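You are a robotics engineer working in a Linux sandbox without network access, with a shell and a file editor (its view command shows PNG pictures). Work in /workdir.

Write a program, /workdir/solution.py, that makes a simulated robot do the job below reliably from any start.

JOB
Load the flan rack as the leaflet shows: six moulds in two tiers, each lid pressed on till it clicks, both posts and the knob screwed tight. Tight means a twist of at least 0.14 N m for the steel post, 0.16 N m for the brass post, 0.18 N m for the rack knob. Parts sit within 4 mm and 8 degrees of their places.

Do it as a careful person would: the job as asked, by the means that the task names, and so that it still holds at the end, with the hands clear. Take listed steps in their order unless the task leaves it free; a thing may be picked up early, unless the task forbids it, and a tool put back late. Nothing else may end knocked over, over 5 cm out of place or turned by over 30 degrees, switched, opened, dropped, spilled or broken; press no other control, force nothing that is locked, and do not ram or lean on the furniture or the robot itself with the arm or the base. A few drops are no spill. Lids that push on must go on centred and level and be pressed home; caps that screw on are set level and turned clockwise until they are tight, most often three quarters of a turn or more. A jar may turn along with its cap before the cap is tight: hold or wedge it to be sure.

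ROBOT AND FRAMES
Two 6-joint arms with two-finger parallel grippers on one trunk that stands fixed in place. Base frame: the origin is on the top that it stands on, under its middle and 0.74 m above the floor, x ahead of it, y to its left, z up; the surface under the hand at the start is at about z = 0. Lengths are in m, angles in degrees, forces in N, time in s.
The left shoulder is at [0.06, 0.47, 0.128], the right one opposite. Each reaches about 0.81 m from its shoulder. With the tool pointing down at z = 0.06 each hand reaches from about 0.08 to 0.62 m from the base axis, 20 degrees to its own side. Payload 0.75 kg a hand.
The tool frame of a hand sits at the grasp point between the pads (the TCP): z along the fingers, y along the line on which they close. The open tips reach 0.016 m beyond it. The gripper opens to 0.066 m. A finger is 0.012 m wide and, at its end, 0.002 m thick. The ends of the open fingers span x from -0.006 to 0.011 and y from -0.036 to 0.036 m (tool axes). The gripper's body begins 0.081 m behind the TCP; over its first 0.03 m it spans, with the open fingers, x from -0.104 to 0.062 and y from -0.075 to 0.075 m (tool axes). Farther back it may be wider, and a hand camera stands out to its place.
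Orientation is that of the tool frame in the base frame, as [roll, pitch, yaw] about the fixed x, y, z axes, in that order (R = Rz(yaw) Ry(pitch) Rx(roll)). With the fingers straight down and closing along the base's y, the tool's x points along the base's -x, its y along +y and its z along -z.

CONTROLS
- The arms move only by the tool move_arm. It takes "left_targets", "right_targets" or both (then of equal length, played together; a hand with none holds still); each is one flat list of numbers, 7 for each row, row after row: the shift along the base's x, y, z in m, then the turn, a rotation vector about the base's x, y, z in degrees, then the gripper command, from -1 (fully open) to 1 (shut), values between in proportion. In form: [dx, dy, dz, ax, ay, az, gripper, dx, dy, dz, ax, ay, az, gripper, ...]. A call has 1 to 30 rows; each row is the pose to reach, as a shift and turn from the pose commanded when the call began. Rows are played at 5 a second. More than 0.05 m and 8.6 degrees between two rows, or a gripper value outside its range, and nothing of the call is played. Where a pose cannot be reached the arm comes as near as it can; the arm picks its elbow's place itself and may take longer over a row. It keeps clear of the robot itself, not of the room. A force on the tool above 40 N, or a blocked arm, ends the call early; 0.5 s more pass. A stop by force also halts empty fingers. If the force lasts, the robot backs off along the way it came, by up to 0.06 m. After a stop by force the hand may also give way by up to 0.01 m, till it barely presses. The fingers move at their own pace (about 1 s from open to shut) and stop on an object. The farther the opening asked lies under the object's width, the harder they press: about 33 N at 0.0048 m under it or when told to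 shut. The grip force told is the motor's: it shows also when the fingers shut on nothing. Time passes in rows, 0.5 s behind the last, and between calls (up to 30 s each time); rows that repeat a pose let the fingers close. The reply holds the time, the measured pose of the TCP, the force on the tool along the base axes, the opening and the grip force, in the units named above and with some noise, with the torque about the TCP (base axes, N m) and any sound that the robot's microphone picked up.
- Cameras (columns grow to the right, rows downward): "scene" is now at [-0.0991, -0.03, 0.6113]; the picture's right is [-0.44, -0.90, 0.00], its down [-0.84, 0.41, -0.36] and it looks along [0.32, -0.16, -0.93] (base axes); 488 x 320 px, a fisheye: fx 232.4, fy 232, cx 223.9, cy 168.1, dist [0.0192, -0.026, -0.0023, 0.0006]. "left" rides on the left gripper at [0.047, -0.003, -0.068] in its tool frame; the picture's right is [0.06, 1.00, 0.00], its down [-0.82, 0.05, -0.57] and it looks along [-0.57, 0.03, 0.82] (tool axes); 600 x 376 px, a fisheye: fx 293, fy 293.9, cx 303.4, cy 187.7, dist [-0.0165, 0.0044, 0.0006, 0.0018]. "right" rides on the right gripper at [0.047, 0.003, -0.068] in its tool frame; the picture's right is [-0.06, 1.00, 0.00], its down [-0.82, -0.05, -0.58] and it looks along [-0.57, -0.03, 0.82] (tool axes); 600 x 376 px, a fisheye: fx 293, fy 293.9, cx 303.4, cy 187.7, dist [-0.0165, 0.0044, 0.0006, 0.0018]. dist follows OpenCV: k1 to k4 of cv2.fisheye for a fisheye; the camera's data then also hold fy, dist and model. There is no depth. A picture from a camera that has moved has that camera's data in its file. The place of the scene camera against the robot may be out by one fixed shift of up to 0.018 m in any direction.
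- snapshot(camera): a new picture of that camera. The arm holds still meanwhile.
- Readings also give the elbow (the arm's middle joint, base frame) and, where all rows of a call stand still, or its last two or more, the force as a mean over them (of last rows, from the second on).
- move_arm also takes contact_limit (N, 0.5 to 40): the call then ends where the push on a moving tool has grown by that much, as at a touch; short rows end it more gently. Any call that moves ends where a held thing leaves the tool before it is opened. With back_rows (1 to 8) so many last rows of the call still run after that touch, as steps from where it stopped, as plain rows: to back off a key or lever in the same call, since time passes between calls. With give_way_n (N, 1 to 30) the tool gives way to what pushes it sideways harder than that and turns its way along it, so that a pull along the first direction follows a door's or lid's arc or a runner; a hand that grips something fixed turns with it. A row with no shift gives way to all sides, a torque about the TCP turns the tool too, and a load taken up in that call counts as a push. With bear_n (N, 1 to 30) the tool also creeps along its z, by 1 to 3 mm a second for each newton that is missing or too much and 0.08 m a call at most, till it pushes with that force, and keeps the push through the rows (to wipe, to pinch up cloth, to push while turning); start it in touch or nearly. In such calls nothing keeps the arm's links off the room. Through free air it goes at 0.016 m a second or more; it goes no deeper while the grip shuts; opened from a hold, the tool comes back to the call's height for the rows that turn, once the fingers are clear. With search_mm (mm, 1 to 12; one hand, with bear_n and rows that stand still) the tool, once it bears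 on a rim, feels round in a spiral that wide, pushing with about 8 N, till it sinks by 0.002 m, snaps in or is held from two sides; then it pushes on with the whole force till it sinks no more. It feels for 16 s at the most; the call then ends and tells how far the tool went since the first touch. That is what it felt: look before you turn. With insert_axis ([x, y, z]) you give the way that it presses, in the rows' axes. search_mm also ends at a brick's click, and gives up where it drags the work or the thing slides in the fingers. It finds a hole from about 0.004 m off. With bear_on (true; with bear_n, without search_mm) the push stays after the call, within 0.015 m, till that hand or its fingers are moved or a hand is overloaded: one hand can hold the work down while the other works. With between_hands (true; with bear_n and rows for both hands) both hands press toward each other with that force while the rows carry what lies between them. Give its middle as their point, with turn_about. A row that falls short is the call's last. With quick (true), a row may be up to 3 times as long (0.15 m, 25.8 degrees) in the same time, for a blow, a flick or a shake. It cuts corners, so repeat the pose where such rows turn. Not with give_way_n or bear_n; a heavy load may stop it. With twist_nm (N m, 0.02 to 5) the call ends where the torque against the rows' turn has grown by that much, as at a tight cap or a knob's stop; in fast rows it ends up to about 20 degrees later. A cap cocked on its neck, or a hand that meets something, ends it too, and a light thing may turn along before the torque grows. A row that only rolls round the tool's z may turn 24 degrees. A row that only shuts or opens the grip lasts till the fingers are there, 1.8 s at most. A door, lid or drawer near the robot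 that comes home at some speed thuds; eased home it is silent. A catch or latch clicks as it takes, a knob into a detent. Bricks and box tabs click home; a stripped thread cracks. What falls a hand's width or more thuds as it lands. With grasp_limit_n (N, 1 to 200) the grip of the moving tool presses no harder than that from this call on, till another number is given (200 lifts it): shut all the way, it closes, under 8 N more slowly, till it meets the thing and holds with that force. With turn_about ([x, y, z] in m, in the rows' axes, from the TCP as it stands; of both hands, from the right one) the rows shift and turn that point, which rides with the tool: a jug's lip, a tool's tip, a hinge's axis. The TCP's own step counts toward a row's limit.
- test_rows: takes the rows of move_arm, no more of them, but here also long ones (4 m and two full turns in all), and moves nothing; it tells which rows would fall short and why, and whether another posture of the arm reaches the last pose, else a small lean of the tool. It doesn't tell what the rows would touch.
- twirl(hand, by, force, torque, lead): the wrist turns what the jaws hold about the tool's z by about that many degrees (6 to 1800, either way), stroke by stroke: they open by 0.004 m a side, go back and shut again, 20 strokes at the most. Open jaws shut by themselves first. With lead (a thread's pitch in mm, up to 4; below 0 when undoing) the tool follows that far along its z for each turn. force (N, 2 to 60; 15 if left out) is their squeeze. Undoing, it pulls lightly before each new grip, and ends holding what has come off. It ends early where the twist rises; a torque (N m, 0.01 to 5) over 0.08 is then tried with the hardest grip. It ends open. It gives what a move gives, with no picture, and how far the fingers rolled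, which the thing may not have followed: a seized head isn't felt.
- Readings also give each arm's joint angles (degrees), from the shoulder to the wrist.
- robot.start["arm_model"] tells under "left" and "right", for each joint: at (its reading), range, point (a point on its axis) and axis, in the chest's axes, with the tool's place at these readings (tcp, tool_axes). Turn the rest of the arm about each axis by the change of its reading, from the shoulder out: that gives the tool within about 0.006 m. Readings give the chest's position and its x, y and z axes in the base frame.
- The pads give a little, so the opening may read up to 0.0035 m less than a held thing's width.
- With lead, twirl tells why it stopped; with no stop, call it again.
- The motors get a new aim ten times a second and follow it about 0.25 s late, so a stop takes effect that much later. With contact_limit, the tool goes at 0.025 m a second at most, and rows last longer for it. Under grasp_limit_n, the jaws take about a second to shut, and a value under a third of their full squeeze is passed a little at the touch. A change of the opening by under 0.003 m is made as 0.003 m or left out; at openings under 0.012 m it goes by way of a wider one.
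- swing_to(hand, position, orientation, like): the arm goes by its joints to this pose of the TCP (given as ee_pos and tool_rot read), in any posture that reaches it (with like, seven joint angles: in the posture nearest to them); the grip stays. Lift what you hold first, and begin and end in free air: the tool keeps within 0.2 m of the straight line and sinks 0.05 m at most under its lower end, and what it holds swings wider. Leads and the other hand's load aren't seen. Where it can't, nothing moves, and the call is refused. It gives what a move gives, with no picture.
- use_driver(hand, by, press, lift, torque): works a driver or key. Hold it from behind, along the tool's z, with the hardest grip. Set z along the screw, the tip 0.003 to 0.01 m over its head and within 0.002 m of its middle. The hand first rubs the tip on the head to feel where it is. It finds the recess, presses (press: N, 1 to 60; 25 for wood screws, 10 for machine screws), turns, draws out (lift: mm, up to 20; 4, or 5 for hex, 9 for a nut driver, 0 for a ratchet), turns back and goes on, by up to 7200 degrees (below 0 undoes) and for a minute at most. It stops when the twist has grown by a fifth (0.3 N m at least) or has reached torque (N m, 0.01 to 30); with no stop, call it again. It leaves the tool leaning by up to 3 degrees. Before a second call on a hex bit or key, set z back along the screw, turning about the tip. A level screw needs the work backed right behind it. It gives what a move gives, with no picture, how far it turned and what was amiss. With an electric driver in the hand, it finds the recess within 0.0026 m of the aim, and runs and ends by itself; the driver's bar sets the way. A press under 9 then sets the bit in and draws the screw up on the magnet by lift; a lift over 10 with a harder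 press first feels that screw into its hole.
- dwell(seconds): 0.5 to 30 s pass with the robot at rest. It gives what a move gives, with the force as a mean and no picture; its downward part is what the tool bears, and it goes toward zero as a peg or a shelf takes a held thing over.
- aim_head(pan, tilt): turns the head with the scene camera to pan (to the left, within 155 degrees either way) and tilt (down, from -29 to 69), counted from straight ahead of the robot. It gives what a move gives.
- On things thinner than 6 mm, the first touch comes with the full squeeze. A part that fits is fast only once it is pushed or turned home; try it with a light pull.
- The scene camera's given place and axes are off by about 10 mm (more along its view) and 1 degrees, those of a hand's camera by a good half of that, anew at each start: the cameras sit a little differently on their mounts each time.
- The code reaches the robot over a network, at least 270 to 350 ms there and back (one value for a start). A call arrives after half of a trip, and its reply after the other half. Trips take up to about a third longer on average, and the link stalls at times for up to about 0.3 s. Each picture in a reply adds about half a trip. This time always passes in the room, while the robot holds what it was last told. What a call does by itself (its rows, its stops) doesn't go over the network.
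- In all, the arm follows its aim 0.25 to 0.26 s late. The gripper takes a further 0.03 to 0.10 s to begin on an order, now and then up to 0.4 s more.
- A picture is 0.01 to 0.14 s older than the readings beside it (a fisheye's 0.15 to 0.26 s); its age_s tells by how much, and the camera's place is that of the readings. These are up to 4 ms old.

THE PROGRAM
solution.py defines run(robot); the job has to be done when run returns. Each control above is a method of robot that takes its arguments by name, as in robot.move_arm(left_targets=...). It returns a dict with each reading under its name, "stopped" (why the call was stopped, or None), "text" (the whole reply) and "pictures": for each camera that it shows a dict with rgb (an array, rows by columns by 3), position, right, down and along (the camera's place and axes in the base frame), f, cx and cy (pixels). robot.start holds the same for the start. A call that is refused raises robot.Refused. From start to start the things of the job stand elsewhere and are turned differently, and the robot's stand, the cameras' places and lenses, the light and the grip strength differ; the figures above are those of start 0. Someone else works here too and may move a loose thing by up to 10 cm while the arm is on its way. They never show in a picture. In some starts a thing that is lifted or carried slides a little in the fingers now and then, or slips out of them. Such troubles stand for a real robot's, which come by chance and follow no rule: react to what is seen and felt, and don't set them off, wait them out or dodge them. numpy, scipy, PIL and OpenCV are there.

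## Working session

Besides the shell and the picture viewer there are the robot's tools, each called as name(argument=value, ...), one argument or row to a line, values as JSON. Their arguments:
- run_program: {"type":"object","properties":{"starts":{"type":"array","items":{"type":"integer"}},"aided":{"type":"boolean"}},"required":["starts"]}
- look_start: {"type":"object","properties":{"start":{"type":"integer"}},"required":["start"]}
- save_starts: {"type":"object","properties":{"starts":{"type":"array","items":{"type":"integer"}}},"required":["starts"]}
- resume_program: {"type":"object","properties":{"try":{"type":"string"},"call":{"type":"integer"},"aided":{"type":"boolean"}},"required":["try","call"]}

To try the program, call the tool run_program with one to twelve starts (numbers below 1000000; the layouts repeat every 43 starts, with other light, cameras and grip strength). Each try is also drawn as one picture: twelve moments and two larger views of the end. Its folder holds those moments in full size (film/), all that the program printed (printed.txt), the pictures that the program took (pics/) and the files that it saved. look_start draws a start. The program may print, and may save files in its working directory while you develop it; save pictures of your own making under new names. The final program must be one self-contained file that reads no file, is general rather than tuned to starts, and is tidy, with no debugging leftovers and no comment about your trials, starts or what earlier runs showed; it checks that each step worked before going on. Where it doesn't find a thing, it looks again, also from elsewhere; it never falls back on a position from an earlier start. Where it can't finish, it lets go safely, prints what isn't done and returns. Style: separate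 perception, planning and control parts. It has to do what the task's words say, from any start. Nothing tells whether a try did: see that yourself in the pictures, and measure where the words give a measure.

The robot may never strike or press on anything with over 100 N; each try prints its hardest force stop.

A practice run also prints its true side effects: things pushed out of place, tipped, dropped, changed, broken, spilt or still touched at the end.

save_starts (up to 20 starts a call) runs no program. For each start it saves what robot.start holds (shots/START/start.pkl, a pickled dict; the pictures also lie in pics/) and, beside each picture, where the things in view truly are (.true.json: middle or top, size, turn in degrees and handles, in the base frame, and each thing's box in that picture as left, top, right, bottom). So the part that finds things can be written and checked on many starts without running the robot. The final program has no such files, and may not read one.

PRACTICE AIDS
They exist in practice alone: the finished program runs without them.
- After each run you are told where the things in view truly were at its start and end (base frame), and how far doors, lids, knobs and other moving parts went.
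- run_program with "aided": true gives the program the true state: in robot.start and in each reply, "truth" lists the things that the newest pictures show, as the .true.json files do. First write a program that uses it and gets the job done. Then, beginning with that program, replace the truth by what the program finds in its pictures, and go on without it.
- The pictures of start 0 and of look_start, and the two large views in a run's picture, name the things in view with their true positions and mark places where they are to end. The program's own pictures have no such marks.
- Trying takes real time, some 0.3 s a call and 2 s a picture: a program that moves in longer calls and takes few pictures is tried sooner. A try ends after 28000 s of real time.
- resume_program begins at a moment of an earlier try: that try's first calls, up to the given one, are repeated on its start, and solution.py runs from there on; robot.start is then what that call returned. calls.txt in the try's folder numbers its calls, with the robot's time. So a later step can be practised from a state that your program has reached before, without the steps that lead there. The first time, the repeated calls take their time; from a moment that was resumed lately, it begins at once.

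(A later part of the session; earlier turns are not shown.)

View /workdir/my/a.png

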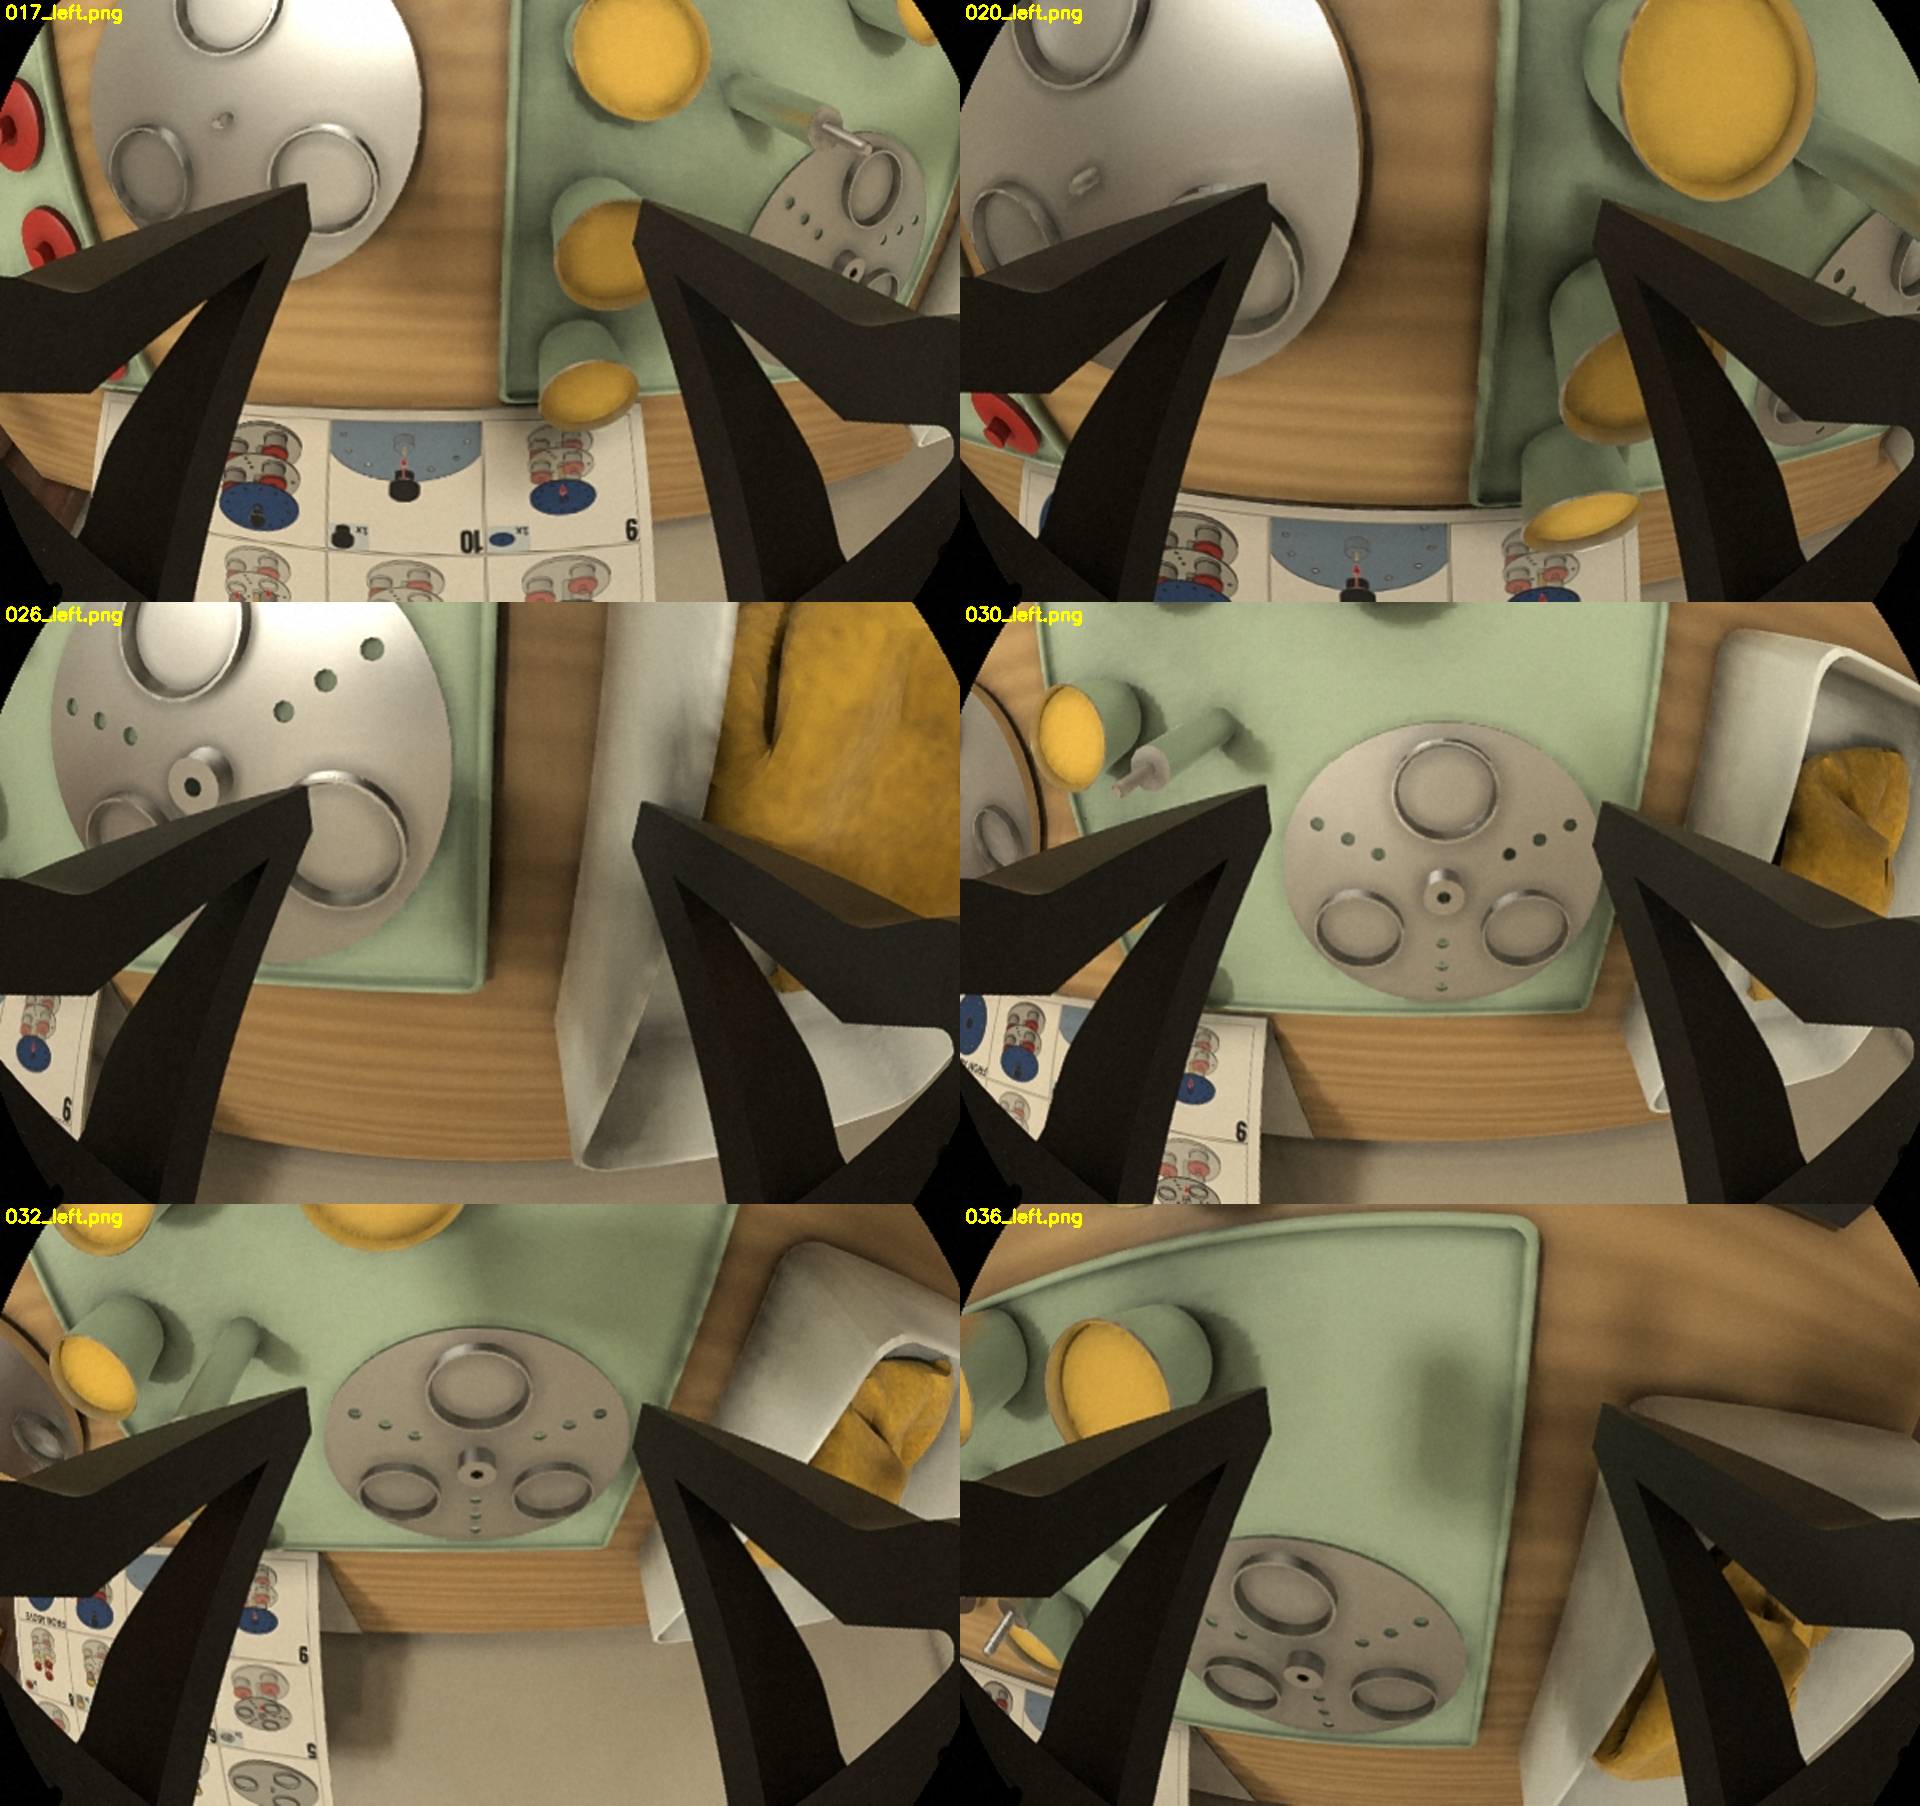

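View /workdir/my/b.png

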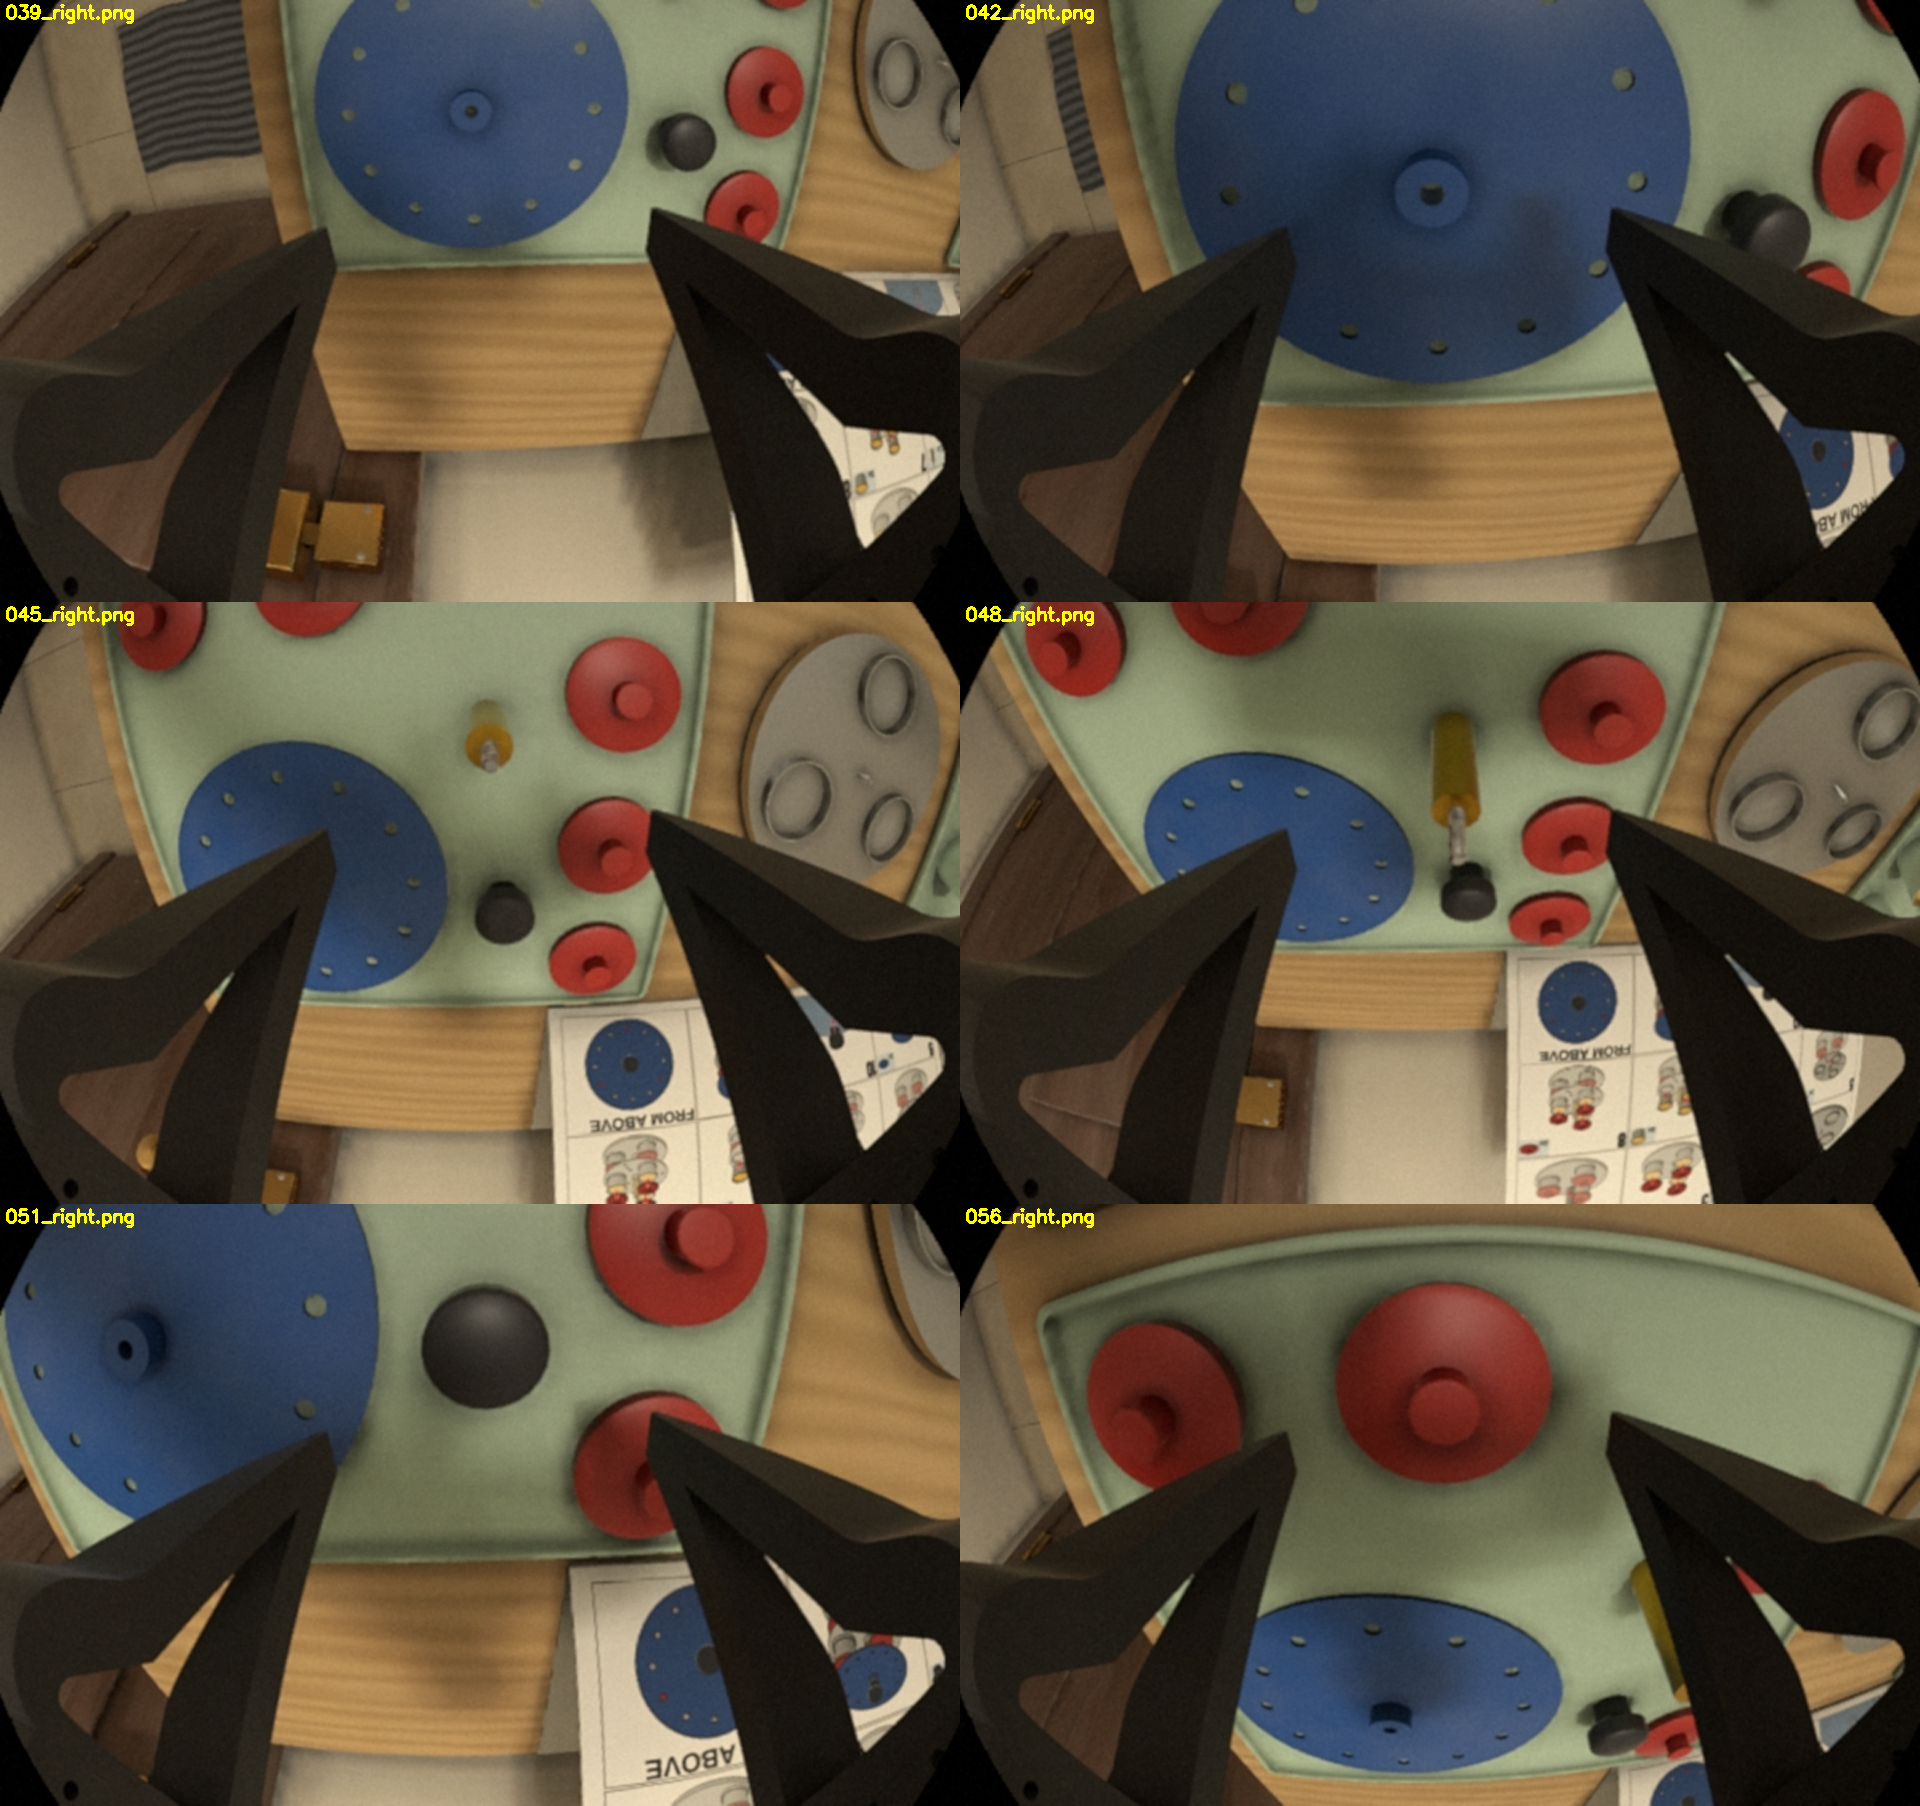

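```bash
cd /workdir && mkdir -p dev
cat > dev/x0.py <<'EOF'
import numpy as np, json, pickle
from scipy.spatial.transform import Rotation as Rot
def R_of(rpy): return Rot.from_euler('xyz', rpy, degrees=True).as_matrix()
DOWN = np.diag([-1.,1.,-1.])
def Rz(a): return Rot.from_euler('z',a,degrees=True).as_matrix()
def Ry(a): return Rot.from_euler('y',a,degrees=True).as_matrix()
def Rx(a): return Rot.from_euler('x',a,degrees=True).as_matrix()
def ori(yaw=0, pitch=0, roll=0): return Rz(yaw)@Ry(-pitch)@Rx(roll)@DOWN
class X:
    def __init__(s,robot):
        s.robot=robot; st=robot.start; s.last=st
        s.cmd={h:[np.array(st[h+'_ee_pos']), R_of(st[h+'_tool_rot'])] for h in ('left','right')}
        s.g={'left':-1,'right':-1}
        s.log=[dict(kind='start',r=st)]
    def swing(s,h,p,R):
        r=s.robot.swing_to(hand=h,position=[float(x) for x in p],orientation=[float(x) for x in Rot.from_matrix(R).as_euler('xyz',degrees=True)])
        s.cmd[h]=[np.array(p,float),R]; s.last=r
        s.log.append(dict(kind='swing',h=h,p=np.array(p,float),R=R,r=r)); return r
    def go(s,h,p,R=None,g=None,hold=1,step=0.04,**kw):
        p=np.array(p,float); p0,R0=s.cmd[h]
        if R is None: R=R0
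        if g is not None: s.g[h]=g
        rv=Rot.from_matrix(R@R0.T).as_rotvec(degrees=True)
        n=int(np.ceil(max(np.linalg.norm(p-p0)/step,np.linalg.norm(rv)/8,1)))
        rows=[]
        for i in range(1,n+1): rows+=list((p-p0)*i/n)+list(rv*i/n)+[s.g[h]]
        rows+=rows[-7:]*hold
        r=s.robot.move_arm(**{h+'_targets':[float(x) for x in rows]},**kw)
        s.cmd[h]=[p,R]; s.last=r
        s.log.append(dict(kind='go',h=h,p=p,R=R,g=s.g[h],r=r,kw=kw))
        ex=[l for l in r['text'].split('\n') if ':' not in l or 'reach' in l]
        if r['stopped'] or ex: print('GO',h,p.round(3),r['stopped'],ex)
        if any('reach' in l for l in ex): s.cmd[h]=[np.array(r[h+'_ee_pos']),R_of(r[h+'_tool_rot'])]
        return r
    def snap(s,c,tag=''):
        r=s.robot.snapshot(camera=c)
        s.log.append(dict(kind='snap',c=c,tag=tag,r=r,last=s.last,g=dict(s.g))); return r
    def save(s): pickle.dump(s.log,open('log.pkl','wb'))
    def truth(s,name): return [t for t in s.robot.start['truth'] if t['name']==name]
EOF
cat > dev/e1.py <<'EOF'
def run(robot):
    x=X(robot); rng=np.random.default_rng(1)
    b=np.array(x.truth('flan rack base')[0]['centre']); b[2]=0
    x.swing('left',[0.3,0.4,0.25],ori(0))
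    x.swing('right',[0.3,-0.3,0.22],ori(20))
    az=np.degrees(np.arctan2(b[1]+0.47,b[0]-0.06))
    def at(yaw,pitch,z,off):
        return b+Rz(yaw)@np.array([off[0],off[1],0])+[0,0,z], ori(yaw,pitch)
    for i in range(22):
        yaw=az+rng.uniform(-1,1)*(30 if i<10 else 110)
        pitch=rng.uniform(-10,15); z=rng.uniform(0.07,0.17)
        p,R=at(yaw,pitch,z,rng.uniform(-0.02,0.02,2)+[-0.02,0])
        x.go('right',[*x.cmd['right'][0][:2],max(0.12,x.cmd['right'][0][2])]) if False else None
        p0,R0=x.cmd['right']
        if np.linalg.norm(Rot.from_matrix(R@R0.T).as_rotvec(degrees=True))>100: x.go('right',b+[0,0,0.15],ori(az))
        x.go('right',p,R); x.snap('right','wide')
    p,R=at(az,0,0.09,[-0.01,0]); x.go('right',p+[0,0,0.04],R); x.go('right',p,R); x.snap('right','fr')
    for ax in range(3):
        for d in (1,2,4,8,7,6,4,0,-8,0):
            q=p.copy(); q[ax]+=d*0.001
            x.go('right',q,R)
            if d in (8,4,-8,0): x.snap('right','fr')
    for g in (-0.5,0,0.5,1,-1):
        x.go('right',p,R,g=g,hold=4); x.snap('right','grip')
    x.go('right',p+[0,0,0.05],ori(90))
    x.go('left',[0.3,0.2,0.2],ori(-90,20)); x.go('left',[b[0],0.13,0.16],ori(-90,50)); x.snap('left','body')
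    x.go('right',p+[0,0,0.05],ori(0)); x.snap('left','body')
    x.go('right',p+[0,0,0.05],ori(0),g=0.4,hold=4); x.snap('left','body')
    robot.aim_head(pan=0,tilt=69); x.snap('scene')
    x.save()
EOF
cat dev/x0.py dev/e1.py > solution.py
```

```text
(no output)
```

run_program(
  starts=[1,2],
  aided=true,
)

```text
start 1: the program ran to its end; ended at 154 s after 121 calls; force stops 0; side effects: none; picture: runs/004_start1/film.png
truly, at the start (base frame, m): flan rack base middle [0.325, -0.072, 0.013], turned -98.0 degrees; flan mould middle [0.15, 0.274, 0.021], turned -119.0 degrees; flan mould middle [0.233, 0.25, 0.027], turned -90.0 degrees; flan mould middle [0.215, 0.149, 0.027], turned 97.0 degrees; flan mould middle [0.298, 0.1, 0.027], turned -90.0 degrees; flan mould middle [0.384, 0.1, 0.027], turned -90.0 degrees; flan mould middle [0.468, 0.1, 0.027], turned -90.0 degrees; rack shelf middle [0.406, 0.282, 0.013], turned -90.0 degrees; rack cover middle [0.406, -0.422, 0.013], turned -90.0 degrees; mould lid middle [0.233, -0.48, 0.017], turned -90.0 degrees; mould lid middle [0.233, -0.39, 0.017], turned -90.0 degrees; mould lid middle [0.118, -0.235, 0.011], turned 148.0 degrees; mould lid middle [0.298, -0.24, 0.017], turned -90.0 degrees; mould lid middle [0.384, -0.24, 0.017], turned -90.0 degrees; mould lid middle [0.468, -0.24, 0.017], turned -90.0 degrees; steel post middle [0.312, 0.168, 0.052], turned -90.0 degrees
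truly, at the end (base frame, m): flan rack base middle [0.325, -0.072, 0.013], turned -98.0 degrees; flan mould middle [0.15, 0.274, 0.021], turned -119.0 degrees; flan mould middle [0.233, 0.25, 0.027], turned -90.0 degrees; flan mould middle [0.215, 0.149, 0.027], turned 97.0 degrees; flan mould middle [0.298, 0.1, 0.027], turned -90.0 degrees; flan mould middle [0.384, 0.1, 0.027], turned -90.0 degrees; flan mould middle [0.468, 0.1, 0.027], turned -90.0 degrees; rack shelf middle [0.406, 0.282, 0.013], turned -90.0 degrees; rack cover middle [0.406, -0.422, 0.013], turned -90.0 degrees; mould lid middle [0.233, -0.48, 0.017], turned -90.0 degrees; mould lid middle [0.233, -0.39, 0.017], turned -90.0 degrees; mould lid middle [0.118, -0.235, 0.011], turned 148.0 degrees; mould lid middle [0.298, -0.24, 0.017], turned -90.0 degrees; mould lid middle [0.384, -0.24, 0.017], turned -90.0 degrees; mould lid middle [0.468, -0.24, 0.017], turned -90.0 degrees; steel post middle [0.312, 0.168, 0.052], turned -90.0 degrees

start 2: the program ran to its end; ended at 153 s after 121 calls; force stops 0; side effects: none; picture: runs/004_start2/film.png
truly, at the start (base frame, m): flan rack base middle [0.293, -0.055, 0.013], turned 89.0 degrees; flan mould middle [0.097, 0.264, 0.021], turned 36.0 degrees; flan mould middle [0.24, 0.281, 0.027], turned -19.0 degrees; flan mould middle [0.233, 0.16, 0.027], turned -90.0 degrees; flan mould middle [0.298, 0.083, 0.027], turned 109.0 degrees; flan mould middle [0.384, 0.1, 0.027], turned -90.0 degrees; flan mould middle [0.468, 0.1, 0.027], turned -90.0 degrees; rack shelf middle [0.406, 0.282, 0.013], turned -90.0 degrees; rack cover middle [0.406, -0.422, 0.013], turned -90.0 degrees; mould lid middle [0.264,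 -0.469, 0.017], turned 174.0 degrees; mould lid middle [0.233, -0.39, 0.017], turned -90.0 degrees; mould lid middle [0.156, -0.209, 0.011], turned 178.0 degrees; mould lid middle [0.298, -0.24, 0.017], turned -90.0 degrees; mould lid middle [0.384, -0.24, 0.017], turned -90.0 degrees; mould lid middle [0.468, -0.24, 0.017], turned -90.0 degrees; steel post middle [0.312, 0.168, 0.052], turned -90.0 degrees
truly, at the end (base frame, m): flan rack base middle [0.293, -0.055, 0.013], turned 89.0 degrees; flan mould middle [0.097, 0.264, 0.021], turned 36.0 degrees; flan mould middle [0.24, 0.281, 0.027], turned -19.0 degrees; flan mould middle [0.233, 0.16, 0.027], turned -90.0 degrees; flan mould middle [0.298, 0.083, 0.027], turned 109.0 degrees; flan mould middle [0.384, 0.1, 0.027], turned -90.0 degrees; flan mould middle [0.468, 0.1, 0.027], turned -90.0 degrees; rack shelf middle [0.406, 0.282, 0.013], turned -90.0 degrees; rack cover middle [0.406, -0.422, 0.013], turned -90.0 degrees; mould lid middle [0.264, -0.469, 0.017], turned 174.0 degrees; mould lid middle [0.233, -0.39, 0.017], turned -90.0 degrees; mould lid middle [0.156, -0.209, 0.011], turned 178.0 degrees; mould lid middle [0.298, -0.24, 0.017], turned -90.0 degrees; mould lid middle [0.384, -0.24, 0.017], turned -90.0 degrees; mould lid middle [0.468, -0.24, 0.017], turned -90.0 degrees; steel post middle [0.312, 0.168, 0.052], turned -90.0 degrees
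```

```bash
cd /workdir && cat runs/004_start1/printed.txt; python3 -c "
import pickle,cv2,numpy as np
L=pickle.load(open('runs/004_start1/log.pkl','rb'))
S=[l for l in L if l['kind']=='snap']
print(len(S)); print(S[0]['r'].keys()); print(L[1]['r']['text'][-400:])
ims=[l['r']['pictures'][l['c']]['rgb'][...,::-1] for l in S if l['tag']=='body']
ims=[i[::-1,::-1] for i in ims]
ims.append(cv2.resize(S[-1]['r']['pictures']['scene']['rgb'][...,::-1],(600,376)))
g=[l['r']['pictures'][l['c']]['rgb'][...,::-1] for l in S if l['tag']=='grip']
ims+= [g[1],g[2]]
cv2.imwrite('my/a.png',cv2.resize(np.vstack([np.hstack(ims[i:i+2]) for i in (0,2,4)]),None,fx=1.4,fy=1.4,interpolation=cv2.INTER_CUBIC))
print([l['last']['right_finger_gap'] for l in S if l['tag']=='grip'])
"
```

```text
50
dict_keys(['stopped', 'text', 'taken', 'truth', 'pictures'])
right_tool_rot: [-179.7, -0.9, -179.8]
right_contact_force: [0.1, 1.4, 0.6]
right_wrist_torque: [0.0, -0.1, -0.02]
right_finger_gap: 0.0659
right_grip_force: 0.0
right_joint angles: [19.1, -16.9, 0.0, 95.4, 0.0, 102.5, 18.9]
right_elbow: [0.0311, -0.4802, 0.4318]
chest position: [-0.0001, -0.0002, 0.1279]
chest axes: [[1.0, 0.0, 0.0], [0.0, 1.0, 0.0], [0.0, 0.0, 1.0]]
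head pan, tilt: [-18.3, 60.4]
[0.05, 0.033, 0.0169, 0.0, 0.0659]
```

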